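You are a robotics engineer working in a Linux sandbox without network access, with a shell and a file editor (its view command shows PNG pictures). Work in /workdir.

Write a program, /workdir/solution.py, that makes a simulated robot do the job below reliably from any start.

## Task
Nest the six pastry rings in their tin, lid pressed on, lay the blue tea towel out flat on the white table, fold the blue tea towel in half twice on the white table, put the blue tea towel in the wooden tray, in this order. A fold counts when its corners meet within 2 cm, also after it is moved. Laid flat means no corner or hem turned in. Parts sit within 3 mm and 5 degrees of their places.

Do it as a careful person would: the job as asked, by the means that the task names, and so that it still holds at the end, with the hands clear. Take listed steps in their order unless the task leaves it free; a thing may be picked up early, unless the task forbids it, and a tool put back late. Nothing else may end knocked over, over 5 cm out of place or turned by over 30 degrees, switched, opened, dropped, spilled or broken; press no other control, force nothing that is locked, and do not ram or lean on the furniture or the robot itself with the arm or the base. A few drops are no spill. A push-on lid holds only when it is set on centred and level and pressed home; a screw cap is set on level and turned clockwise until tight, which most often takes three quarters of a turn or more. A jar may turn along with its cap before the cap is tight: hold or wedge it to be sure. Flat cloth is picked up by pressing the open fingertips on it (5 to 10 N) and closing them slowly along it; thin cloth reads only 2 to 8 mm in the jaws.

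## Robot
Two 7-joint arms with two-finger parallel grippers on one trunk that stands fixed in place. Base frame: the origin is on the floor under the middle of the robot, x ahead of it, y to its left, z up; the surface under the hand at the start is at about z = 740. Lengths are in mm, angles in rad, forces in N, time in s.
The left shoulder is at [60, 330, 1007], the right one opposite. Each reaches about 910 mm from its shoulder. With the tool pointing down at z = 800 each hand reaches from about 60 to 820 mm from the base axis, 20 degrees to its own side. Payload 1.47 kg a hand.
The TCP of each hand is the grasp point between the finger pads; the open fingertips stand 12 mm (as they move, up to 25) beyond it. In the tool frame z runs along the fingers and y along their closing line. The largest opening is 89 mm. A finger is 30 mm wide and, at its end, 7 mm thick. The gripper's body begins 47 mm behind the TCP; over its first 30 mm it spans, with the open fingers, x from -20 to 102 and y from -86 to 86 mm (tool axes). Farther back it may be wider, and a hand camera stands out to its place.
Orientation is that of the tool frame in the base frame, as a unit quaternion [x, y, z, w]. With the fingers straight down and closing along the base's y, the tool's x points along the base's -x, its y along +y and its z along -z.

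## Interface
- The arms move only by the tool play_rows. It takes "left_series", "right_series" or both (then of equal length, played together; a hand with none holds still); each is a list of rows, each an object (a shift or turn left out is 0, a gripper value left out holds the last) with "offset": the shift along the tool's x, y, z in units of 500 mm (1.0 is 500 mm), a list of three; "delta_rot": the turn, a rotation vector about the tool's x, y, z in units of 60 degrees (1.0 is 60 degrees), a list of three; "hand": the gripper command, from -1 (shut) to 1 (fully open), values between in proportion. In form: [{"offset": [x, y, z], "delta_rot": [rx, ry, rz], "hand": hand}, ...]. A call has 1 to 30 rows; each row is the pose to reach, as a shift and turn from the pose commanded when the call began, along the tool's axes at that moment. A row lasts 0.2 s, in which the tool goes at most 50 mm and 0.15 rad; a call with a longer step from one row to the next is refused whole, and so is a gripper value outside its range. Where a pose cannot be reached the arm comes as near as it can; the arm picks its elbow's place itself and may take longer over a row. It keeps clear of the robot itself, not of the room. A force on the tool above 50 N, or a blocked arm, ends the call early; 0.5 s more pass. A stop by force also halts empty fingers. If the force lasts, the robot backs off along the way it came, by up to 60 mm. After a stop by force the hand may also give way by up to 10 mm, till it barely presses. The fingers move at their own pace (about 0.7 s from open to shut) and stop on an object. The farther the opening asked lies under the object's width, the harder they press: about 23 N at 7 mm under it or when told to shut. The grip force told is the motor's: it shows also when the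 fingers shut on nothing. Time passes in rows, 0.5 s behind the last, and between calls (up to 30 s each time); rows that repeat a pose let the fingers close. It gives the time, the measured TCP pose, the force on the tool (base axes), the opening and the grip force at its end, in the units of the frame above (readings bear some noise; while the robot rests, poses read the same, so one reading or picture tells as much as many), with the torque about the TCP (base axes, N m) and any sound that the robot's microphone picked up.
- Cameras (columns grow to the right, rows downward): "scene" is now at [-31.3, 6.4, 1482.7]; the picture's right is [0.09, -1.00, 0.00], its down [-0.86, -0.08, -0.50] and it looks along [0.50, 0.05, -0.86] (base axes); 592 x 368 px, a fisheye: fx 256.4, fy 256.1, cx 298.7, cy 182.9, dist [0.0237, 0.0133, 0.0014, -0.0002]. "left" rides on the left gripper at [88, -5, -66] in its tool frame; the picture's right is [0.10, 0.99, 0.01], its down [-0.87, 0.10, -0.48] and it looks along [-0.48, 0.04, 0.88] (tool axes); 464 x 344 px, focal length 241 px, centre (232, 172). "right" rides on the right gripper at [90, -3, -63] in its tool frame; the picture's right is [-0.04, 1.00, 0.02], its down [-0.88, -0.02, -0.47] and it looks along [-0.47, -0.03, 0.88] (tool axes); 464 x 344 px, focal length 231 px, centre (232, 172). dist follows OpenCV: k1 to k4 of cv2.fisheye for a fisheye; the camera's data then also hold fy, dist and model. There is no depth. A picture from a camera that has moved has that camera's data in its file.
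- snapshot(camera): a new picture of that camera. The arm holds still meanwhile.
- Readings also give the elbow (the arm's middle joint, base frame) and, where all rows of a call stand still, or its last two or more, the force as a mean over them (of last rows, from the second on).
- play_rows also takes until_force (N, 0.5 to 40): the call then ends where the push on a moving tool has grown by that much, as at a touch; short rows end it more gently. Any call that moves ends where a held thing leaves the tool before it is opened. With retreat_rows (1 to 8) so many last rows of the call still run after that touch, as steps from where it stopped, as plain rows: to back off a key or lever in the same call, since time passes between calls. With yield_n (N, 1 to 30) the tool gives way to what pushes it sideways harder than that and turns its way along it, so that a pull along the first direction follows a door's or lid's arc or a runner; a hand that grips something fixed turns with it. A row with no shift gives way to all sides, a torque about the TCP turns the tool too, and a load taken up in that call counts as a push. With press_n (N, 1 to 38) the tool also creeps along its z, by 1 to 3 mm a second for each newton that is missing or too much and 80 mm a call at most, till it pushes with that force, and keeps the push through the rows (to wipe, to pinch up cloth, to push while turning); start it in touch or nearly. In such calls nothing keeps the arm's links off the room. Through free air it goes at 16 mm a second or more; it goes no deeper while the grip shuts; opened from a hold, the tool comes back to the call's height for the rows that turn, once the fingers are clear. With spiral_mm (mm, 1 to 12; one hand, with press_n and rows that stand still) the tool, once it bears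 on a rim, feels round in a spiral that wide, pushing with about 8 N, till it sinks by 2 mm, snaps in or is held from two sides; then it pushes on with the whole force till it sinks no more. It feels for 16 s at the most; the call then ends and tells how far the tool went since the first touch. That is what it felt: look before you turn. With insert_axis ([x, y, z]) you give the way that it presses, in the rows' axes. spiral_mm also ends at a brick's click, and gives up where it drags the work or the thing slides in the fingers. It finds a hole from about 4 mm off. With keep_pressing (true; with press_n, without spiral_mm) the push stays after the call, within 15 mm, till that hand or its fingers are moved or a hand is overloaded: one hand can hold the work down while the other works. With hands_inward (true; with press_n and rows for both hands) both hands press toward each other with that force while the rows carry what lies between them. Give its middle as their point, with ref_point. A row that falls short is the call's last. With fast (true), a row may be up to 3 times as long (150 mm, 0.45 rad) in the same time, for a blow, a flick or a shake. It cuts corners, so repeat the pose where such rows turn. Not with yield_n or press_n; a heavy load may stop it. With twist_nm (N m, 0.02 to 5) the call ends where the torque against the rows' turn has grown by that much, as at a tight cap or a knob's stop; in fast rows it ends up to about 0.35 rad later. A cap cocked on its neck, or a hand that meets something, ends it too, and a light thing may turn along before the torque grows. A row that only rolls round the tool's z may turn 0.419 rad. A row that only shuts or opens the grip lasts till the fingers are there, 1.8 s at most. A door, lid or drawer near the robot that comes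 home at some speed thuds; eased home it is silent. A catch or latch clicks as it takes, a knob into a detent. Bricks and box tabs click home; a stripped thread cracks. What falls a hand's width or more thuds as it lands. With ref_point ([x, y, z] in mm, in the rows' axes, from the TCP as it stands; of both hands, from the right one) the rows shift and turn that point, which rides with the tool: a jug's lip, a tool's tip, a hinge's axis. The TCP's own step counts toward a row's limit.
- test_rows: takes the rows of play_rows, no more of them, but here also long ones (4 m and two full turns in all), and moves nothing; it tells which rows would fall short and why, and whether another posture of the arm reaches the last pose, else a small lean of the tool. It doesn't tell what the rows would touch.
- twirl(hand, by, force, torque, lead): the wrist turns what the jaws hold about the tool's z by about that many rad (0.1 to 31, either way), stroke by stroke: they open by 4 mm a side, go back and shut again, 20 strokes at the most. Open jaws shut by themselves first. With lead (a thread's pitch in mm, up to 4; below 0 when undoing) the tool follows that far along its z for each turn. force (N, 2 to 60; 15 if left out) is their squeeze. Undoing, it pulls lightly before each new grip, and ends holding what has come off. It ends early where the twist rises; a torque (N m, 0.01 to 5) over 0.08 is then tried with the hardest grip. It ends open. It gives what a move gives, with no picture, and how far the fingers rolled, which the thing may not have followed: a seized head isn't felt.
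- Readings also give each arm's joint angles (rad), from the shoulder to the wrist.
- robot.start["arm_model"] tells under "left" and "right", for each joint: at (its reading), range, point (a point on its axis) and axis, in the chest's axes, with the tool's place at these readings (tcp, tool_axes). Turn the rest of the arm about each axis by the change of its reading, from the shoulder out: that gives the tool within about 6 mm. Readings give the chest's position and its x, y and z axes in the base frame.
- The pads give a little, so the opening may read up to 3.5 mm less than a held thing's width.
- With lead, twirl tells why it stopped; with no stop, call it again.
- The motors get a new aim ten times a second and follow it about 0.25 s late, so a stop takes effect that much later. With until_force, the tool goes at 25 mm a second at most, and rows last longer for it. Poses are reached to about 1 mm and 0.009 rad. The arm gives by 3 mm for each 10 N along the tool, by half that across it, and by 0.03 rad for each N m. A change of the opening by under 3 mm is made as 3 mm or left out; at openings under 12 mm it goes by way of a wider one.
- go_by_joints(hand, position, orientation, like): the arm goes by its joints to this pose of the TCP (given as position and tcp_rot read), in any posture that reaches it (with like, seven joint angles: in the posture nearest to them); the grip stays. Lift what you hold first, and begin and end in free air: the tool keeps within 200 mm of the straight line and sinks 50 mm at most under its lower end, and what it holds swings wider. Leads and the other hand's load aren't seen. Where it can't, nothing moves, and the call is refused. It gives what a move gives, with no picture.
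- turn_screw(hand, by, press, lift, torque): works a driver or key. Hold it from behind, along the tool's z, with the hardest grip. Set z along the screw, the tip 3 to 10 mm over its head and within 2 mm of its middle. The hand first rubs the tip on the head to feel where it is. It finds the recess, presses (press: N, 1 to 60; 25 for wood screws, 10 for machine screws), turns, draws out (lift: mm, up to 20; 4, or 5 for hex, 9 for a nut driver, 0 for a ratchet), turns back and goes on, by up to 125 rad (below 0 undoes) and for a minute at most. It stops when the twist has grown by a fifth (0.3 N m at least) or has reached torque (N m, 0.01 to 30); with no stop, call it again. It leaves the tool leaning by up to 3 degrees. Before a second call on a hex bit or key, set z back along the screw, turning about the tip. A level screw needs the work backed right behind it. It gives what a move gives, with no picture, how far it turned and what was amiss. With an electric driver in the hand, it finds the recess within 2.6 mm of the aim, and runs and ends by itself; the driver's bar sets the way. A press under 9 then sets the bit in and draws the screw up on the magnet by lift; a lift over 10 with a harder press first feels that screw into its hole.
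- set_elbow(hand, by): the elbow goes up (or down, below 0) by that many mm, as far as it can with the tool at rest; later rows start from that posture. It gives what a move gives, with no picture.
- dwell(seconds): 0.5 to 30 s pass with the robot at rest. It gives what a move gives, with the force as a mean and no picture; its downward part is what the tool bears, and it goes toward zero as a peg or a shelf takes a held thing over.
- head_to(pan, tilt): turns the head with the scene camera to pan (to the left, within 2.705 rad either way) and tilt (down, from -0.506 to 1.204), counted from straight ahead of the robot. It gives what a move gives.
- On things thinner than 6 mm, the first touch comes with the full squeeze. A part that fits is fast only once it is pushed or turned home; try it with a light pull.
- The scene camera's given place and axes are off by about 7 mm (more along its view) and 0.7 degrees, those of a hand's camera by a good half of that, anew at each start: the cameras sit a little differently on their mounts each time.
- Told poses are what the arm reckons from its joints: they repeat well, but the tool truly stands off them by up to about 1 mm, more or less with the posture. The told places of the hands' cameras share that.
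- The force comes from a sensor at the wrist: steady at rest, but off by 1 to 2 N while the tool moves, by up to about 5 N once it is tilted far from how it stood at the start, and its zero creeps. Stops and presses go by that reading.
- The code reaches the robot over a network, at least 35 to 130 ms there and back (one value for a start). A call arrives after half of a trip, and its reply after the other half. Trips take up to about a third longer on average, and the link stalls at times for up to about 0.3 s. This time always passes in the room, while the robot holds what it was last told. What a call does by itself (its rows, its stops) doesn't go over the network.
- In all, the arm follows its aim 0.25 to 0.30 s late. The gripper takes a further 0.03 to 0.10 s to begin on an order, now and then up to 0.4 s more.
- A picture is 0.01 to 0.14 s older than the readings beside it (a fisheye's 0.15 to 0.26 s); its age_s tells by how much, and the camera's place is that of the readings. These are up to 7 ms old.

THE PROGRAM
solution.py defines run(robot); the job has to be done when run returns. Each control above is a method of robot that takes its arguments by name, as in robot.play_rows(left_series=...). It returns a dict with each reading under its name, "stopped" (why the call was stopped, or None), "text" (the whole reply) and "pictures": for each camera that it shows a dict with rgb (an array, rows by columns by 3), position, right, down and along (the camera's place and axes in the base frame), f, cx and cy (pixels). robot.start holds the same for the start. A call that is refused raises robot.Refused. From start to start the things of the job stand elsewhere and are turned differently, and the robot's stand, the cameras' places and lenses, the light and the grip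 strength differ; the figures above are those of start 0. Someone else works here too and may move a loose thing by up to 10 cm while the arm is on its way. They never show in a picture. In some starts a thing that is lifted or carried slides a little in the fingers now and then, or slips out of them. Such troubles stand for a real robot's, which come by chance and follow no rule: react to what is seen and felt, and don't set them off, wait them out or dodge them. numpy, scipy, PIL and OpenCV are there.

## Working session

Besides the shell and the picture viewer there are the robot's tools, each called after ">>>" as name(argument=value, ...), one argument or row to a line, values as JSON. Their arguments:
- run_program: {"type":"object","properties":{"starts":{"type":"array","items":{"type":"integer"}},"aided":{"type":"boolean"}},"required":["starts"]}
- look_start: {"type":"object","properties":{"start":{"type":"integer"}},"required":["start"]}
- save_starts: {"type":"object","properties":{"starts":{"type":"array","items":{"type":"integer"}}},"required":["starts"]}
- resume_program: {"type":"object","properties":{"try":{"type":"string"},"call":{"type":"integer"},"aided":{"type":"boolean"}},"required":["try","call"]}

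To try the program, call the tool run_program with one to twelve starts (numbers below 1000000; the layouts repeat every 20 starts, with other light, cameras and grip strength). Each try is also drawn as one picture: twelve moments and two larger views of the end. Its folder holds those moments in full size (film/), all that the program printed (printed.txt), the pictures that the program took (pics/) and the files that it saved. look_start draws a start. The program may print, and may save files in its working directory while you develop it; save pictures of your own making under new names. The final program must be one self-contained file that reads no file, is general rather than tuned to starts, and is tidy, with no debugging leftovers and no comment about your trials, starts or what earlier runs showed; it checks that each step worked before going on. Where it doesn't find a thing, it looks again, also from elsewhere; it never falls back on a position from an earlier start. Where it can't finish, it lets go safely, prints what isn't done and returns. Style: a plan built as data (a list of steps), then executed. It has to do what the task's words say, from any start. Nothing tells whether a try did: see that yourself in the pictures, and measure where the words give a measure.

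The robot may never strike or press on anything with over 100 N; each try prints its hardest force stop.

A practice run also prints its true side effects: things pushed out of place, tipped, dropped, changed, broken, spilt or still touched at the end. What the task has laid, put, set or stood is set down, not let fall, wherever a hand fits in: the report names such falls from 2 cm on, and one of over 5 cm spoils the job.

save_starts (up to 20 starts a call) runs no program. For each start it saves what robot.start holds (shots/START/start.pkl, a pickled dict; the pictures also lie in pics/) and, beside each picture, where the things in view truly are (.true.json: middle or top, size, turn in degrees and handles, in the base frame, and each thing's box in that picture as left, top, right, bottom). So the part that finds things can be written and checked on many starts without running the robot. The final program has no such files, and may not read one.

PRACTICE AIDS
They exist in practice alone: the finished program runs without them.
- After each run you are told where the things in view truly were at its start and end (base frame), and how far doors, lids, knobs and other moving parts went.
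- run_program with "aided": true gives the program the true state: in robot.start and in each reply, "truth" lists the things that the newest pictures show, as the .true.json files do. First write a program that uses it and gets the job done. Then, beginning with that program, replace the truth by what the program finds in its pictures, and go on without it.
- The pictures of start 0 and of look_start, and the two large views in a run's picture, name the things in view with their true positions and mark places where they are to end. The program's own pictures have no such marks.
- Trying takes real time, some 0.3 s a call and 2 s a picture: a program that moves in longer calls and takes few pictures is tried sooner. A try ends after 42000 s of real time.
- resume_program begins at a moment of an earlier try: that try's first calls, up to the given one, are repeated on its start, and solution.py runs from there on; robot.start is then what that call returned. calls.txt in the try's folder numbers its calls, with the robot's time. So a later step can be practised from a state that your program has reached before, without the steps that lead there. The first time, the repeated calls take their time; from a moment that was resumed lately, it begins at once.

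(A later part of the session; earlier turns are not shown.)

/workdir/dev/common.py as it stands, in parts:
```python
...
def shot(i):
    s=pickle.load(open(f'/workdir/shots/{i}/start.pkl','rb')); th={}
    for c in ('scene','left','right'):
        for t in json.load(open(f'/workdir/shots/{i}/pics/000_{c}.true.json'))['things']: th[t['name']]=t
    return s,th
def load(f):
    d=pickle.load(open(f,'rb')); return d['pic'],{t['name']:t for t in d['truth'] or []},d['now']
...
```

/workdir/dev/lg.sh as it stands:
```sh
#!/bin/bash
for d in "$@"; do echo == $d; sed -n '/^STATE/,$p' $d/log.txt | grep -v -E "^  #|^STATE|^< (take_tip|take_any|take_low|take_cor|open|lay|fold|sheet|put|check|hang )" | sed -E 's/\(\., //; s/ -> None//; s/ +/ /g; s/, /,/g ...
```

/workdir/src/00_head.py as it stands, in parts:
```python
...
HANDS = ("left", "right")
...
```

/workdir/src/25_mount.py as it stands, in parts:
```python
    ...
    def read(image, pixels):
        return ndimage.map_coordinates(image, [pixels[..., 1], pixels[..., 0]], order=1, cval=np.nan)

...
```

>>> run_program(
  starts=[0,3,5,7,12,18],
  aided=true,
)

```text
start 0: the program ran to its end; ended at 545 s after 280 calls; force stops 0; side effects: none; picture: runs/036_start0/film.png
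truly, at the start (base frame, mm): smallest pastry ring middle [458.0, 148.0, 755.0], turned -138.0 degrees; very small pastry ring middle [397.0, -103.0, 755.0], turned -126.0 degrees; small pastry ring middle [386.0, 46.0, 755.0], turned -3.0 degrees; medium pastry ring middle [412.0, 328.0, 755.0], turned 118.0 degrees; large pastry ring middle [631.0, 111.0, 755.0], turned 9.0 degrees; largest pastry ring middle [502.0, -196.0, 755.0], turned -89.0 degrees; tin lid middle [428.0, 243.0, 754.0], turned -159.0 degrees; blue tea towel middle [645.0, -49.0, 764.0], its own corners [[736.0, 48.0, 741.0], [753.0, -44.0, 741.0], [528.0, -127.0, 741.0], [679.0, -43.0, 780.0]], 19% lying open; white table top [662.0, 359.0, 740.0], turned -84.0 degrees; linen tray top [658.0, -350.0, 746.0], turned -75.0 degrees; ring tin middle [581.0, 253.0, 759.0], turned -68.0 degrees; wooden tray middle [658.0, -350.0, 755.0], turned -75.0 degrees; green t-shirt middle [535.0, 528.0, 768.0], its own corners (two of the hem, then the upper outer ends) [[592.0, 475.0, 742.0], [501.0, 503.0, 741.0], [592.0, 593.0, 741.0], [580.0, 549.0, 777.0]], the middle of its top edge [569.0, 556.0, 769.0], 22% lying open
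truly, at the end (base frame, mm): tin lid middle [585.0, 253.0, 784.0], turned -158.0 degrees; blue tea towel middle [692.0, -1.0, 749.0], its own corners [[501.0, 142.0, 741.0], [710.0, 214.0, 741.0], [665.0, -197.0, 741.0], [740.0, -191.0, 743.0]], 51% lying open; white table top [662.0, 359.0, 740.0], turned -84.0 degrees; linen tray top [658.0, -350.0, 746.0], turned -75.0 degrees; green t-shirt middle [535.0, 528.0, 768.0], its own corners (two of the hem, then the upper outer ends) [[592.0, 475.0, 742.0], [501.0, 503.0, 741.0], [592.0, 593.0, 741.0], [580.0, 549.0, 777.0]], the middle of its top edge [569.0, 556.0, 769.0], 22% lying open
lay the towel out flat: an arm did not get to its place
lay the towel out flat: an arm did not get to its place
lay the towel out flat: an arm did not get to its place
time up

start 3: the program ran to its end; ended at 583 s after 306 calls; force stops 0; side effects: none; picture: runs/036_start3/film.png
truly, at the start (base frame, mm): smallest pastry ring middle [644.0, 36.0, 750.0], turned -161.0 degrees; very small pastry ring middle [348.0, 234.0, 750.0], turned -179.0 degrees; small pastry ring middle [403.0, 197.0, 750.0], turned -147.0 degrees; medium pastry ring middle [417.0, -45.0, 750.0], turned 40.0 degrees; large pastry ring middle [375.0, -262.0, 750.0], turned 9.0 degrees; largest pastry ring middle [452.0, -274.0, 750.0], turned -81.0 degrees; tin lid middle [428.0, 104.0, 749.0], turned -98.0 degrees; blue tea towel middle [574.0, -76.0, 758.0], its own corners [[654.0, 28.0, 736.0], [672.0, -65.0, 748.0], [457.0, -170.0, 736.0], [617.0, -34.0, 781.0]], 20% lying open; white table top [621.0, 264.0, 735.0], turned -85.0 degrees; linen tray top [575.0, -458.0, 741.0], turned -86.0 degrees; ring tin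 middle [527.0, 166.0, 754.0], turned -84.0 degrees; green t-shirt middle [497.0, 435.0, 764.0], its own corners (two of the hem, then the upper outer ends) [[553.0, 381.0, 737.0], [462.0, 411.0, 736.0], [555.0, 499.0, 736.0], [542.0, 455.0, 772.0]], the middle of its top edge [531.0, 463.0, 764.0], 22% lying open; wooden tray middle [575.0, -458.0, 750.0], turned -86.0 degrees
truly, at the end (base frame, mm): tin lid middle [529.0, 163.0, 779.0], turned -99.0 degrees; blue tea towel middle [535.0, -99.0, 747.0], its own corners [[523.0, -203.0, 740.0], [545.0, -171.0, 739.0], [731.0, -59.0, 736.0], [498.0, -30.0, 775.0]], 28% lying open; white table top [621.0, 264.0, 735.0], turned -85.0 degrees; linen tray top [575.0, -458.0, 741.0], turned -86.0 degrees; green t-shirt middle [497.0, 435.0, 764.0], its own corners (two of the hem, then the upper outer ends) [[553.0, 381.0, 737.0], [462.0, 411.0, 736.0], [555.0, 499.0, 736.0], [542.0, 455.0, 772.0]], the middle of its top edge [531.0, 463.0, 764.0], 22% lying open
lay the towel out flat: an arm did not get to its place
lay the towel out flat: an arm did not get to its place
time up

start 5: the program ran to its end; ended at 625 s after 332 calls; force stops 0; side effects: none; picture: runs/036_start5/film.png
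truly, at the start (base frame, mm): smallest pastry ring middle [494.0, -46.0, 752.0], turned -124.0 degrees; very small pastry ring middle [404.0, -17.0, 752.0], turned 89.0 degrees; small pastry ring middle [413.0, -287.0, 752.0], turned -68.0 degrees; medium pastry ring middle [441.0, -185.0, 752.0], turned -72.0 degrees; large pastry ring middle [603.0, 31.0, 752.0], turned 87.0 degrees; largest pastry ring middle [478.0, -303.0, 752.0], turned -103.0 degrees; tin lid middle [455.0, 276.0, 751.0], turned -19.0 degrees; blue tea towel middle [604.0, -164.0, 761.0], its own corners [[694.0, -71.0, 738.0], [698.0, -166.0, 738.0], [481.0, -225.0, 738.0], [682.0, -138.0, 770.0]], 18% lying open; white table top [734.0, 210.0, 737.0], turned -94.0 degrees; linen tray top [579.0, -485.0, 743.0], turned -92.0 degrees; ring tin middle [637.0, 119.0, 756.0], turned -105.0 degrees; green t-shirt middle [639.0, 398.0, 765.0], its own corners (two of the hem, then the upper outer ends) [[686.0, 336.0, 739.0], [601.0, 380.0, 738.0], [707.0, 452.0, 738.0], [687.0, 411.0, 774.0]], the middle of its top edge [678.0, 420.0, 766.0], 22% lying open
truly, at the end (base frame, mm): tin lid middle [642.0, 117.0, 781.0], turned -19.0 degrees; blue tea towel middle [574.0, -159.0, 749.0], its own corners [[591.0, -32.0, 738.0], [762.0, -148.0, 749.0], [548.0, -184.0, 749.0], [542.0, -279.0, 765.0]], 33% lying open; white table top [734.0, 210.0, 737.0], turned -94.0 degrees; linen tray top [579.0, -485.0, 743.0], turned -92.0 degrees
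nest the smallest ring: a part did not arrive in the grip
lay the towel out flat: an arm did not get to its place
lay the towel out flat: an arm did not get to its place
lay the towel out flat: an arm did not get to its place
lay the towel out flat: an arm did not get to its place
lay the towel out flat: an arm did not get to its place
lay the towel out flat: an arm did not get to its place
time up

start 7: the program ran to its end; ended at 583 s after 304 calls; force stops 0; side effects: none; picture: runs/036_start7/film.png
truly, at the start (base frame, mm): smallest pastry ring middle [542.0, 335.0, 752.0], turned 7.0 degrees; very small pastry ring middle [401.0, 57.0, 752.0], turned 99.0 degrees; small pastry ring middle [461.0, 86.0, 752.0], turned -35.0 degrees; medium pastry ring middle [510.0, 115.0, 752.0], turned 61.0 degrees; large pastry ring middle [478.0, -6.0, 752.0], turned -131.0 degrees; largest pastry ring middle [453.0, 320.0, 752.0], turned -83.0 degrees; tin lid middle [454.0, -132.0, 751.0], turned 143.0 degrees; blue tea towel middle [638.0, -27.0, 761.0], its own corners [[717.0, 69.0, 738.0], [748.0, -14.0, 743.0], [527.0, -114.0, 738.0], [668.0, 11.0, 780.0]], 19% lying open; white table top [683.0, 363.0, 737.0], turned -86.0 degrees; linen tray top [563.0, -339.0, 743.0], turned -82.0 degrees; ring tin middle [591.0, 266.0, 756.0], turned -54.0 degrees; green t-shirt middle [561.0, 534.0, 765.0], its own corners (two of the hem, then the upper outer ends) [[616.0, 480.0, 738.0], [526.0, 511.0, 738.0], [620.0, 598.0, 738.0], [606.0, 554.0, 773.0]], the middle of its top edge [595.0, 562.0, 766.0], 22% lying open; wooden tray middle [563.0, -339.0, 752.0], turned -82.0 degrees
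truly, at the end (base frame, mm): tin lid middle [595.0, 266.0, 781.0], turned 143.0 degrees; blue tea towel middle [504.0, 11.0, 743.0], its own corners [[654.0, 154.0, 738.0], [633.0, -50.0, 739.0], [479.0, -155.0, 745.0], [433.0, 141.0, 746.0]], 43% lying open; white table top [683.0, 363.0, 737.0], turned -86.0 degrees; linen tray top [553.0, -331.0, 743.0], turned -79.0 degrees; green t-shirt middle [561.0, 534.0, 765.0], its own corners (two of the hem, then the upper outer ends) [[616.0, 480.0, 738.0], [526.0, 511.0, 738.0], [620.0, 598.0, 738.0], [606.0, 554.0, 773.0]], the middle of its top edge [595.0, 562.0, 766.0], 22% lying open
lay the towel out flat: the towel did not come taut
lay the towel out flat: the towel's far corners do not lie open
time up

start 12: the program ran to its end; ended at 558 s after 289 calls; force stops 0; side effects: none; picture: runs/036_start12/film.png
truly, at the start (base frame, mm): smallest pastry ring middle [496.0, 101.0, 761.0], turned 93.0 degrees; very small pastry ring middle [382.0, -237.0, 761.0], turned -166.0 degrees; small pastry ring middle [597.0, 5.0, 761.0], turned 66.0 degrees; medium pastry ring middle [436.0, 31.0, 761.0], turned -80.0 degrees; large pastry ring middle [455.0, -59.0, 761.0], turned -5.0 degrees; largest pastry ring middle [370.0, -331.0, 761.0], turned -97.0 degrees; tin lid middle [509.0, 193.0, 760.0], turned -103.0 degrees; blue tea towel middle [641.0, -216.0, 768.0], its own corners [[739.0, -103.0, 767.0], [744.0, -202.0, 747.0], [547.0, -325.0, 747.0], [575.0, -144.0, 773.0]], 23% lying open; white table top [728.0, 169.0, 746.0], turned -95.0 degrees; linen tray top [590.0, -509.0, 752.0], turned -100.0 degrees; ring tin middle [611.0, 84.0, 765.0], turned -134.0 degrees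; green t-shirt middle [635.0, 359.0, 774.0], its own corners (two of the hem, then the upper outer ends) [[681.0, 296.0, 748.0], [597.0, 341.0, 747.0], [704.0, 411.0, 747.0], [683.0, 371.0, 782.0]], the middle of its top edge [674.0, 380.0, 775.0], 22% lying open; wooden tray middle [590.0, -509.0, 761.0], turned -100.0 degrees
truly, at the end (base frame, mm): tin lid middle [611.0, 84.0, 790.0], turned -103.0 degrees; blue tea towel middle [678.0, -197.0, 759.0], its own corners [[599.0, -317.0, 755.0], [688.0, -319.0, 770.0], [504.0, -66.0, 763.0], [677.0, -85.0, 750.0]], 39% lying open; white table top [728.0, 169.0, 746.0], turned -95.0 degrees; linen tray top [578.0, -487.0, 752.0], turned -98.0 degrees
lay the towel out flat: the towel did not come taut
lay the towel out flat: an arm did not get to its place
lay the towel out flat: an arm did not get to its place
time up

start 18: the program ran to its end; ended at 687 s after 347 calls; force stops 0; side effects: none; picture: runs/036_start18/film.png
truly, at the start (base frame, mm): smallest pastry ring middle [310.0, -44.0, 751.0], turned -99.0 degrees; very small pastry ring middle [329.0, 131.0, 751.0], turned 17.0 degrees; small pastry ring middle [437.0, 146.0, 751.0], turned 47.0 degrees; medium pastry ring middle [330.0, -190.0, 751.0], turned 147.0 degrees; large pastry ring middle [439.0, 352.0, 751.0], turned 87.0 degrees; largest pastry ring middle [398.0, -156.0, 751.0], turned -87.0 degrees; tin lid middle [359.0, 225.0, 750.0], turned -43.0 degrees; blue tea towel middle [511.0, 3.0, 760.0], its own corners [[584.0, 110.0, 737.0], [604.0, 17.0, 737.0], [400.0, -78.0, 737.0], [583.0, 41.0, 769.0]], 18% lying open; white table top [577.0, 393.0, 736.0], turned -85.0 degrees; linen tray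 top [497.0, -326.0, 742.0], turned -84.0 degrees; green t-shirt middle [452.0, 563.0, 764.0], its own corners (two of the hem, then the upper outer ends) [[509.0, 510.0, 738.0], [417.0, 539.0, 737.0], [510.0, 628.0, 737.0], [497.0, 584.0, 772.0]], the middle of its top edge [486.0, 591.0, 765.0], 22% lying open; ring tin middle [480.0, 278.0, 755.0], turned -102.0 degrees; wooden tray middle [497.0, -326.0, 751.0], turned -84.0 degrees
truly, at the end (base frame, mm): tin lid middle [483.0, 278.0, 780.0], turned -42.0 degrees; blue tea towel middle [495.0, 33.0, 750.0], its own corners [[480.0, -73.0, 737.0], [439.0, -68.0, 750.0], [676.0, 15.0, 743.0], [438.0, 70.0, 777.0]], 27% lying open; white table top [577.0, 393.0, 736.0], turned -85.0 degrees; linen tray top [497.0, -326.0, 742.0], turned -84.0 degrees; green t-shirt middle [452.0, 563.0, 764.0], its own corners (two of the hem, then the upper outer ends) [[509.0, 510.0, 738.0], [417.0, 539.0, 737.0], [510.0, 628.0, 737.0], [497.0, 584.0, 772.0]], the middle of its top edge [486.0, 591.0, 765.0], 22% lying open; wooden tray middle [497.0, -326.0, 751.0], turned -84.0 degrees
press the lid on: a part was not in the grip
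fold the towel in half again: the towel does not lie squarely folded
fold the towel in half: the towel does not lie squarely folded
lay the towel out flat: the towel does not lie flat
lay the towel out flat: an arm did not get to its place
time up
```

```bash
cd /workdir; bash dev/lg.sh runs/036* | sed -E 's/Sheet\(\[\[[^s]*sides/sides/; s/^< gather .* \(([0-9.,]*)\)$/gather \1/'
```

```text
== runs/036_start0
STEP lay the towel out flat call 150 min 4
< scoop {right:Tip([523.7,-153.8] to39 a1.35)},{right:-4.03},52) (88.60,2.90)
< hanging_length left) -> 445.00 
< scoop {left:Tip([457.6,85.6] to-81 a1.42)},{left:3.29},52) (2.50,2.90)
< stretch 600) -> 469.94 (2.50,2.90)
< scoop {right:Tip([514.5,73.7] to-9 a1.68)},{right:-4.86},52) (2.50,2.50)
< take_next_corner right) -> True 
< stretch 345.00) -> 256.89 (2.50,2.50)
< stretch 345.00) -> 246.48 (2.50,2.50)
 ! clearance 363 slack -71
right hand out of reach,approached as far as the arm can: row 2 (row 2: the arm is stretched; short by 24.0 mm and 0.0 rad)
right joints allow a turn about the tool's z of: [1.222,-4.887]
chest posit ('r',[542.2,-125.7,1275.5],[0.2,0.3,-1.0],2.5)
STUCK an arm did not get to its place
 ! clearance 394 slack -8
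STEP lay the towel out flat call 199 min 11
< scoop {right:Tip([455.0,-7.7] to-46 a1.49)},{right:-2.37},52) (88.90,3.20)
< hanging_length left) -> 463.00 
< scoop {left:Tip([528.1,99.1] to-101 a1.19)},{left:2.96},52) (6.50,3.20)
< stretch 600) -> 445.25 (6.50,3.20)
 ! clearance 15 slack 32
 ! clearance 14 slack 35
 ! clearance 12 slack 35
 ! clearance 11 slack 34
< scoop {right:Tip([562.4,96.2] to-28 a1.64)},{right:-5.20},52) (6.50,2.50)
< take_next_corner right) -> True 
 ! clearance 16 slack 45
< stretch 345.00) -> 219.26 (6.50,2.50)
< stretch 345.00) -> 217.83 (4.00,2.50)
 ! clearance 364 slack -74
right hand out of reach,approached as far as the arm can: row 1 (row 1: the arm is stretched; short by 5.0 mm and 0.0 rad)
right joints allow a turn about the tool's z of: [1.396,-4.887]
chest positi ('r',[540.0,-110.8,1270.7],[0.2,0.3,-0.7],2.5)
STUCK an arm did not get to its place
 ! clearance 394 slack -7
STEP lay the towel out flat call 247 min 19
< scoop {right:Tip([409.9,-141.5] to63 a1.55)},{right:-3.61},52) (88.90,3.20)
< hanging_length left) -> 463.00 
< scoop {left:Tip([478.1,113.0] to-100 a1.15)},{left:2.96},52) (2.50,3.20)
< stretch 600) -> 438.85 (2.50,3.20)
right hand out of reach,approached as far as the arm can: row 14 (row 14: the arm would meet the other arm; short by 9.0 mm and 0.07 rad)
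right joints allow a turn about the tool's z of: [0.0,-5.934] ('r',[515.7,115.9,904.6],[0.3,-0.1,-0.3],88.9)
STUCK an arm did not get to its place
 ! clearance -43 slack 0
left hand out of reach,approached as far as the arm can: row 1 (row 1: the arm would meet the other arm; short by 6.0 mm and 0.0 rad)
right_position: [515.8,115.8,904.8]
right_tcp_rot: [-0.695,0.7 ('l',[665.8,174.7,898.3],[0.1,0.1,-0.5],2.5)
left hand out of reach,approached as far as the arm can: row 1 (row 1: the arm would meet the other arm; short by 15.0 mm and 0.017 rad)
right_position: [515.7,115.8,904.7]
right_tcp_rot: [-0.695,('l',[670.0,163.9,892.1],[0.0,-0.3,-0.6],2.5)
== runs/036_start12
STEP lay the towel out flat call 163 min 4
< scoop {right:Tip([520.7,-346.3] to49 a1.51)},{right:-3.85},52) (88.80,2.30)
< hanging_length left) -> 472.00 
< scoop {left:Tip([460.7,-93.6] to-52 a1.63)},{left:3.80},52) (2.00,2.30)
< stretch 600) -> 490.42 (2.00,2.30)
< scoop {right:Tip([512.6,-82.9] to-19 a1.61)},{right:-5.04},52) (2.00,2.60)
< take_next_corner right) -> True 
< stretch 345.00) -> 263.25 (2.00,2.60)
< stretch 345.00) -> 279.38 (1.70,2.60)
< take_short_edge [626.0,-223.0]) -> (273.38,(1,3)) TOWEL [[543,-41,1225],[517,-294,1232],[530,-376,815],[613,-85,804]] open 0.1
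< scoop {left:Tip([663.1,-52.7] to-142 a1.56),right:Tip([619.5,-382.0] to127 a1.54)},{left:2.23,right:-2.49},42) (2.30,32.30)
STUCK the towel did not come taut
STEP lay the towel out flat call 222 min 13
< scoop {right:Tip([429.1,25.4] to-31 a1.43)},{right:-2.11},52) (88.80,2.60)
< hanging_length left) -> 409.00 
< scoop {left:Tip([425.8,-82.3] to-66 a1.26)},{left:3.55},52) (2.60,2.60)
< stretch 600) -> 387.05 (2.60,2.60)
< take_next_corner right) -> False 
 ! clearance 236 slack -19
left hand out of reach,approached as far as the arm can: row 4 (row 4: the arm is stretched; short by 22.0 mm and 0.0 rad)
right_position: [250.3,-480.1,1080.5]
right_tcp_rot: [0.708,0.707,0.0,- ('l',[698.9,-26.0,963.3],[0.3,0.1,-0.4],2.6)
STUCK an arm did not get to its place
STEP lay the towel out flat call 256 min 19
< scoop {right:Tip([480.2,-252.2] to46 a1.36)},{right:-3.90},52) (88.80,3.60)
< hanging_length left) -> 382.00 
< scoop {left:Tip([508.5,-47.4] to-86 a1.27)},{left:3.20},52) (2.60,3.30)
< stretch 600) -> 367.96 (2.60,3.30)
right hand out of reach,approached as far as the arm can: row 15 (row 15: the arm would meet the other arm; short by 13.0 mm and 0.105 rad)
right joints allow a turn about the tool's z of: [0.0,-5.23 ('r',[520.4,-73.2,902.7],[-0.2,-0.5,-0.1],88.8)
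STUCK an arm did not get to its place
 ! clearance -68 slack 2
left hand out of reach,approached as far as the arm can: row 3 (row 3: the arm would meet the other arm; short by 28.0 mm and 0.017 rad)
right_position: [520.6,-73.9,903.2]
right_tcp_rot: [-0.591,('l',[668.7,-52.3,931.1],[0.2,0.3,0.0],2.6)
 ! clearance -29 slack 0
left hand out of reach,approached as far as the arm can: row 1 (row 1: the arm would meet the other arm; short by 26.0 mm and 0.052 rad)
right_position: [520.6,-73.8,903.2]
right_tcp_rot: [-0.591,('l',[668.7,-52.4,930.8],[0.2,0.3,-0.1],2.6)
 ! clearance 1 slack 16
 ! clearance 1 slack 16
== runs/036_start18
STEP lay the towel out flat call 153 min 4
< scoop {right:Tip([480.1,-122.1] to101 a1.81)},{right:-2.96},52) (88.80,3.30)
< hanging_length left) -> 451.00 
< scoop {left:Tip([332.1,131.1] to-91 a0.80)},{left:3.12},52) (2.30,3.30)
< stretch 600) -> 444.50 (2.30,3.30)
< scoop {right:Tip([382.3,92.3] to-6 a1.55)},{right:-4.81},52) (2.30,2.30)
< take_next_corner right) -> True 
< stretch 345.00) -> 291.16 (2.30,2.30)
< take_short_edge [507.1,-1.7]) -> (285.16,(3,3)) TOWEL [[432,167,1241],[455,-121,1220],[483,-194,799],[432,127,774]] open 0.09
< scoop {left:Tip([564.4,151.0] to-131 a1.62),right:Tip([578.8,-175.9] to137 a1.57)},{left:2.43,right:-2.33},42) (2.30,2.00)
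 ! clearance 11 slack 23
 ! clearance 17 slack 23
 ! clearance 17 slack 24
< stretch 345.00) -> 278.84 (2.30,2.00)
 ! clearance 17 slack 33
TOWEL lay_flat [[293,180,737],[322,-149,737],[782,-118,737],[758,201,737]] open 0.98 top 748.0 sides [330,461,319,465]
 ! clearance 4 slack 2
 ! clearance 4 slack 1
< fit_sheet sides[466,324,472,334] flaw10.5) TOWEL [[293,180,737],[322,-149,737],[787,-118,737],[765,207,737]] open 0.99
STEP fold the towel in half call 215 min 12
< fit_sheet sides[466,325,471,333] flaw10.1) TOWEL [[293,180,737],[322,-149,737],[787,-118,737],[765,207,737]] open 0.99
gather 2.30,2.30
< fit_sheet sides[234,326,234,341] flaw9.2) TOWEL [[341,177,744],[369,-151,738],[375,-162,739],[343,170,741]] open 0.51
STEP fold the towel in half again call 230 min 14
< fit_sheet sides[233,326,234,341] flaw10.1) TOWEL [[341,177,744],[369,-151,738],[375,-162,739],[343,170,741]] open 0.51
gather 2.30,4.00
< fit_sheet sides[167,224,235,246] flaw73.7) TOWEL [[360,138,737],[346,119,737],[390,-65,737],[401,45,744]] open 0.27
STUCK the towel does not lie squarely folded
< fit_sheet sides[168,223,229,246] flaw70.1) TOWEL [[360,138,737],[346,119,737],[390,-65,737],[401,45,744]] open 0.27
STUCK the towel does not lie squarely folded
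< fit_sheet sides[166,227,229,244] flaw73.3) TOWEL [[360,138,737],[346,119,737],[390,-65,737],[401,45,744]] open 0.27
STUCK the towel does not lie flat
STEP lay the towel out flat call 252 min 16
< scoop {right:Tip([348.1,128.5] to-44 a1.63)},{right:-2.35},52) (88.80,2.60)
< hanging_length left) -> 469.00 
< scoop {left:Tip([437.2,69.6] to-123 a1.70)},{left:2.57},52) (2.30,2.60)
< stretch 600) -> 428.35 (2.30,2.60)
< take_next_corner right) -> False 
< hanging_length right) -> 460.00 
< scoop {right:Tip([417.6,-102.9] to72 a1.70)},{right:-3.46},52) (2.30,2.60)
< stretch 600) -> 463.78 (2.30,2.60)
< take_next_corner left) -> False 
< hanging_length left) -> 520.00 
< scoop {left:Tip([413.7,106.6] to-101 a1.90)},{left:2.94},52) (2.30,2.30)
< stretch 600) -> 488.98 (2.30,2.30)
< scoop {right:Tip([435.5,142.9] to-7 a1.62)},{right:-4.84},52) (2.30,2.00)
< take_next_corner right) -> True 
< stretch 345.00) -> 216.69 (2.60,2.00)
 ! clearance 23 slack 12
< stretch 345.00) -> 202.29 (2.30,2.00)
 ! clearance 23 slack 35
 ! clearance 23 slack 35
 ! clearance 310 slack -69
right hand out of reach,approached as far as the arm can: row 2 (row 2: the arm is stretched; short by 17.0 mm and 0.0 rad)
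right joints allow a turn about the tool's z of: [1.047,-5.236]
chest posit ('r',[453.2,-77.5,1279.0],[-0.4,-0.3,-0.6],2.0)
STUCK an arm did not get to its place
== runs/036_start3
STEP lay the towel out flat call 186 min 5
< scoop {right:Tip([547.5,-227.8] to106 a1.46)},{right:-2.86},52) (88.70,2.30)
< hanging_length left) -> 451.00 
< scoop {left:Tip([446.4,41.0] to-69 a1.55)},{left:3.50},52) (2.90,2.30)
< stretch 600) -> 470.71 (3.20,2.30)
< take_next_corner right) -> False 
< hanging_length right) -> 511.00 
< scoop {right:Tip([505.7,-159.6] to127 a1.54)},{right:-2.50},52) (2.90,2.00)
< stretch 600) -> 521.94 (3.20,2.00)
< scoop {left:Tip([490.5,-251.7] to34 a2.25)},{left:2.17},52) (10.40,2.00)
< take_next_corner left) -> True 
< stretch 345.00) -> 213.54 (2.90,2.00)
< stretch 345.00) -> 208.68 (2.90,2.00)
 ! clearance 257 slack -74
left hand out of reach,approached as far as the arm can: row 1 (row 1: the arm is stretched; short by 5.0 mm and 0.0 rad)
right_position: [249.0,-479.3,1079.9]
right_tcp_rot: [0.708,0.707,0.002,('l',[472.9,4.8,1264.4],[-0.4,-1.0,-0.7],2.9)
STUCK an arm did not get to its place
 ! clearance 277 slack -6
STEP lay the towel out flat call 257 min 16
< scoop {right:Tip([390.0,32.5] to-96 a1.62)},{right:-3.24},52) (88.70,2.30)
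< hanging_length left) -> 538.00 
< scoop {left:Tip([411.3,-47.7] to-95 a2.19)},{left:3.05},52) (2.30,2.30)
< stretch 600) -> 503.66 (2.30,2.30)
< scoop {right:Tip([485.4,16.9] to-4 a1.61)},{right:-4.79},52) (2.30,2.00)
< take_next_corner right) -> True 
< stretch 345.00) -> 250.65 (2.30,2.00)
< stretch 345.00) -> 204.72 (2.30,2.00)
 ! clearance 416 slack -60
right hand out of reach,approached as far as the arm can: row 2 (row 2: joint 1 at its end (1 is at the shoulder); short by 8.0 mm and 0.0 rad)
right joints allow a turn about the tool's z of: [1.047,('r',[493.3,-195.3,1286.4],[0.0,0.2,-0.2],2.0)
STUCK an arm did not get to its place
== runs/036_start5
STEP lay the towel out flat call 184 min 4
< scoop {right:Tip([554.0,-282.0] to91 a1.82)},{right:-3.12},52) (88.90,6.00)
< hanging_length left) -> 415.00 
right hand out of reach,approached as far as the arm can: row 5 (row 5: joint 1 at its end (1 is at the shoulder); short by 23.0 mm and 0.052 rad)
right joints allow a turn about the tool's z of: [2.0 ('r',[508.0,-5.1,1262.6],[0.3,-0.3,-0.6],6.0)
STUCK an arm did not get to its place
STEP lay the towel out flat call 201 min 6
< scoop {right:Tip([442.7,-79.6] to-34 a1.36)},{right:-2.17},52) (88.90,1.60)
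< hanging_length left) -> 412.00 
right hand out of reach,approached as far as the arm can: row 6 (row 6: joint 1 at its end (1 is at the shoulder); short by 18.0 mm and 0.052 rad)
right joints allow a turn about the tool's z of: [2.9 ('r',[508.3,-2.1,1251.3],[0.5,0.0,-1.1],1.6)
STUCK an arm did not get to its place
STEP lay the towel out flat call 217 min 8
< scoop {right:Tip([591.7,8.2] to-73 a1.55)},{right:-2.84},52) (88.90,3.10)
< hanging_length left) -> 424.00 
right hand out of reach,approached as far as the arm can: row 4 (row 4: joint 1 at its end (1 is at the shoulder); short by 8.0 mm and 0.017 rad)
right joints allow a turn about the tool's z of: [2.44 ('r',[506.6,-7.6,1277.4],[0.8,0.0,-0.7],3.1)
STUCK an arm did not get to its place
STEP lay the towel out flat call 233 min 10
< scoop {right:Tip([465.5,-119.5] to-21 a1.66)},{right:-1.94},52) (88.90,3.10)
< hanging_length left) -> 433.00 
right hand out of reach,approached as far as the arm can: row 5 (row 5: joint 1 at its end (1 is at the shoulder); short by 23.0 mm and 0.052 rad)
right joints allow a turn about the tool's z of: [3.3 ('r',[506.4,-4.0,1275.4],[0.3,0.0,-0.5],3.1)
STUCK an arm did not get to its place
STEP lay the towel out flat call 249 min 12
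< scoop {right:Tip([530.4,-80.8] to-43 a1.64)},{right:-2.32},52) (88.90,2.30)
< hanging_length left) -> 547.00 
< scoop {left:Tip([567.5,-49.6] to-114 a1.02)},{left:2.72},52) (4.40,2.30)
< stretch 600) -> 472.57 (4.40,2.30)
 ! clearance 6 slack 83
right hand out of reach,approached as far as the arm can: row 14 (row 14: the arm would meet the other arm; short by 15.0 mm and 0.105 rad)
right joints allow a turn about the tool's z of: [0.349,-5. ('r',[581.4,-20.6,895.6],[0.8,0.2,-0.4],88.9)
STUCK an arm did not get to its place
 ! clearance -94 slack 5
left hand out of reach,approached as far as the arm can: row 2 (row 2: the arm would meet the other arm; short by 20.0 mm and 0.017 rad)
right_position: [581.4,-20.4,895.8]
right_tcp_rot: [-0.657,('l',[695.3,30.9,907.2],[-0.2,0.3,-0.2],4.4)
 ! clearance -40 slack 1
left hand out of reach,approached as far as the arm can: row 1 (row 1: the arm would meet the other arm; short by 30.0 mm and 0.07 rad)
right_position: [581.6,-20.4,895.8]
right_tcp_rot: [-0.657,0 ('l',[695.3,30.8,907.2],[-0.1,0.4,-0.1],4.4)
 ! clearance -15 slack 12
 ! clearance -12 slack 13
STEP lay the towel out flat call 283 min 16
< scoop {right:Tip([498.1,-245.4] to10 a1.58)},{right:-4.54},52) (88.90,2.30)
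< hanging_length left) -> 574.00 
< scoop {left:Tip([552.2,-59.6] to-94 a0.79)},{left:3.07},52) (6.50,2.30)
< stretch 600) -> 526.04 (6.50,2.30)
< scoop {right:Tip([538.4,-37.2] to-12 a1.58)},{right:-4.93},52) (6.50,2.90)
< take_next_corner right) -> True 
< stretch 345.00) -> 248.12 (6.00,2.90)
< stretch 345.00) -> 259.26 (3.60,2.90)
 ! clearance 464 slack -75
right hand out of reach,approached as far as the arm can: row 2 (row 2: joint 1 at its end (1 is at the shoulder); short by 26.0 mm and 0.0 rad)
right joints allow a turn about the tool's z of: [1.047 ('r',[531.2,-255.8,1270.4],[0.9,0.3,-0.4],2.9)
STUCK an arm did not get to its place
== runs/036_start7
STEP lay the towel out flat call 130 min 3
< scoop {right:Tip([519.5,-105.9] to35 a1.49)},{right:-4.10},52) (88.70,2.80)
< hanging_length left) -> 445.00 
< scoop {left:Tip([610.9,138.1] to-99 a0.94)},{left:2.99},52) (1.60,2.80)
< stretch 600) -> 459.79 (1.60,2.80)
 ! clearance 221 slack -13
< scoop {right:Tip([520.0,35.6] to3 a1.60)},{right:-4.67},52) (1.60,2.50)
< take_next_corner right) -> True 
< stretch 345.00) -> 281.68 (1.60,2.50)
< take_short_edge [624.7,-33.9]) -> (275.68,(3,3)) TOWEL [[532,147,1219],[552,-128,1216],[595,-209,805],[552,100,763]] open 0.08
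< scoop {left:Tip([675.7,124.7] to-134 a1.59),right:Tip([677.4,-198.7] to139 a1.65)},{left:2.37,right:-2.29},42) (2.50,28.50)
 ! clearance 20 slack 3
STUCK the towel did not come taut
STEP lay the towel out flat call 185 min 10
< scoop {right:Tip([488.6,84.0] to49 a2.20)},{right:-3.85},52) (88.30,2.80)
< hanging_length left) -> 334.00 
< scoop {left:Tip([444.9,73.1] to-61 a1.89)},{left:3.64},52) (3.10,2.80)
< stretch 600) -> 312.50 (3.10,2.80)
 ! clearance 65 slack -22
right hand out of reach,approached as far as the arm can: row 4 (row 4: the arm is stretched; short by 28.0 mm and 0.0 rad)
right joints allow a turn about the tool's z of: [2.094,-4.189]
chest posit ('r',[721.5,-73.5,929.6],[0.1,0.0,0.0],49.9)
< take_next_corner right) -> False 
< hanging_length right) -> 313.00 
< scoop {right:Tip([475.5,-71.3] to83 a2.65)},{right:-3.26},52) (3.10,2.80)
< stretch 600) -> 302.67 (3.10,2.80)
 ! clearance 63 slack -24
left hand out of reach,approached as far as the arm can: row 4 (row 4: the arm is stretched; short by 29.0 mm and 0.0 rad)
right_position: [721.3,-167.5,878.2]
right_tcp_rot: [0.998,-0.064,0.002,('l',[711.1,45.7,928.6],[-0.4,-0.1,-0.4],49.9)
< take_next_corner left) -> False 
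 ! clearance 353 slack -7
< hanging_length left) -> 358.00 
< scoop {left:Tip([445.3,65.8] to-70 a1.46)},{left:3.49},52) (1.90,2.80)
< stretch 600) -> 371.03 (1.90,2.80)
 ! clearance 108 slack -22
right hand out of reach,approached as far as the arm can: row 4 (row 4: the arm is stretched; short by 20.0 mm and 0.0 rad)
right joints allow a turn about the tool's z of: [2.618,-3.491]
chest posit ('r',[724.0,-102.3,939.4],[-0.3,0.0,-0.2],49.9)
< take_next_corner right) -> False 
< hanging_length right) -> 541.00 
< scoop {right:Tip([550.7,-110.7] to93 a1.30)},{right:-3.08},52) (1.60,4.00)
< stretch 600) -> 523.01 (1.60,4.00)
< scoop {left:Tip([532.3,-154.9] to16 a0.98)},{left:5.00},52) (2.50,4.00)
< take_next_corner left) -> True 
< stretch 345.00) -> 248.55 (2.50,3.70)
< stretch 345.00) -> 286.63 (2.50,3.70)
< take_short_edge [574.2,197.5]) -> (280.63,(3,1)) TOWEL [[557,145,789],[557,-24,860],[555,-142,1241],[534,144,1240]] open 0.1
STUCK the towel's far corners do not lie open
```

```bash
cd /workdir && python3 - <<'E'
exec(open('/workdir/dev/common.py').read())
s,_=shot(5)
for h in HANDS: print(h,[(np.round(j['range'],2).tolist()) for j in s['arm_model'][h]['joints']], s['arm_model'][h]['joints'][0])
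for d in ('036_start5','036_start18','036_start3'):
    fs=sorted(glob.glob(f'runs/{d}/snap*.pkl'))
    for f in [fs[0],fs[16]]+[f for f in fs if 'open_out' in f or 'hanging' in f][:2]:
        n=load(f)[2]; print(d[4:],f.split('snap_')[1][:14],np.array(n['right_position']).astype(int),np.round(n['right_joint angles'],1),np.round(n['left_joint angles'],1))
E
grep -h RESULT runs/02[0-6]*/log.txt | tr '\n' ';'
```

```text
RESULT 3 0.4 46 7 6.5;RESULT 3 0.4 46 7 0.0;Traceback (most recent call last):
  File "<stdin>", line 3, in <module>
KeyError: 'joints'
```

```bash
cd /workdir && ls && wc -l src/*.py && ls dev runs | head -150
```

```text
__pycache__
dev
pics
runs
shots
solution.py
src
start0
view
   51 src/00_head.py
   80 src/10_geometry.py
   90 src/20_view.py
   67 src/25_mount.py
  136 src/30_circles.py
   64 src/32_scene.py
  116 src/34_cloth.py
   48 src/35_arms.py
  107 src/40_rig.py
  124 src/50_bench.py
  225 src/60_tin.py
   91 src/70_hands.py
  286 src/72_towel.py
   57 src/90_plan.py
 1542 total
dev:
base0.py
base1.py
common.py
geo.py
lay.py
lg.sh
lim.py
mk.sh
mkres.sh
mont.py
overview.py
par.py
pm.py
t1.py
t2.py
t3.py
t4.py
t5.py
t6.py
t7.py
t8.py
t9.py
t_cal.py
t_cal2.py
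t_coarse.py
t_mount.py
top.py
x1.py
x10.py
x11.py
x11h.py
x12.py
x13.py
x13h.py
x14.py
x15.py
x15h.py
x16.py
x17.py
x18.py
x19.py
x2.py
x3.py
x4.py
x5.py
x5h.py
x6.py
x7.py
x8.py
x9.py
x_base.py
y1.py
y2.py
y3.py
y4.py
y5.py
y6.py
y_base.py
yr.py

runs:
002_start0
003_start0
003_start11
003_start17
004_start13
004_start8
005_start0
006_start0
007_start0
008_start0
009_start0
010_start0
011_start0
012_start0
013_start0
014_start0
015_start0
016_start0
017_start0
018_start0
019_start0
020_start0
021_start0
022_start0
023_start0
024_start0
025_start0
026_start0
027_start20
027_start21
027_start22
027_start23
027_start24
027_start25
027_start26
027_start27
027_start28
027_start29
028_start1
028_start3
029_start11
029_start13
029_start17
029_start5
029_start6
029_start8
030_start1
030_start11
030_start13
030_start17
031_start0
032_start1
032_start10
032_start12
032_start18
032_start4
032_start8
033_start10
033_start12
033_start18
033_start2
034_start10
035_start10
036_start0
036_start12
036_start18
036_start3
036_start5
036_start7
```

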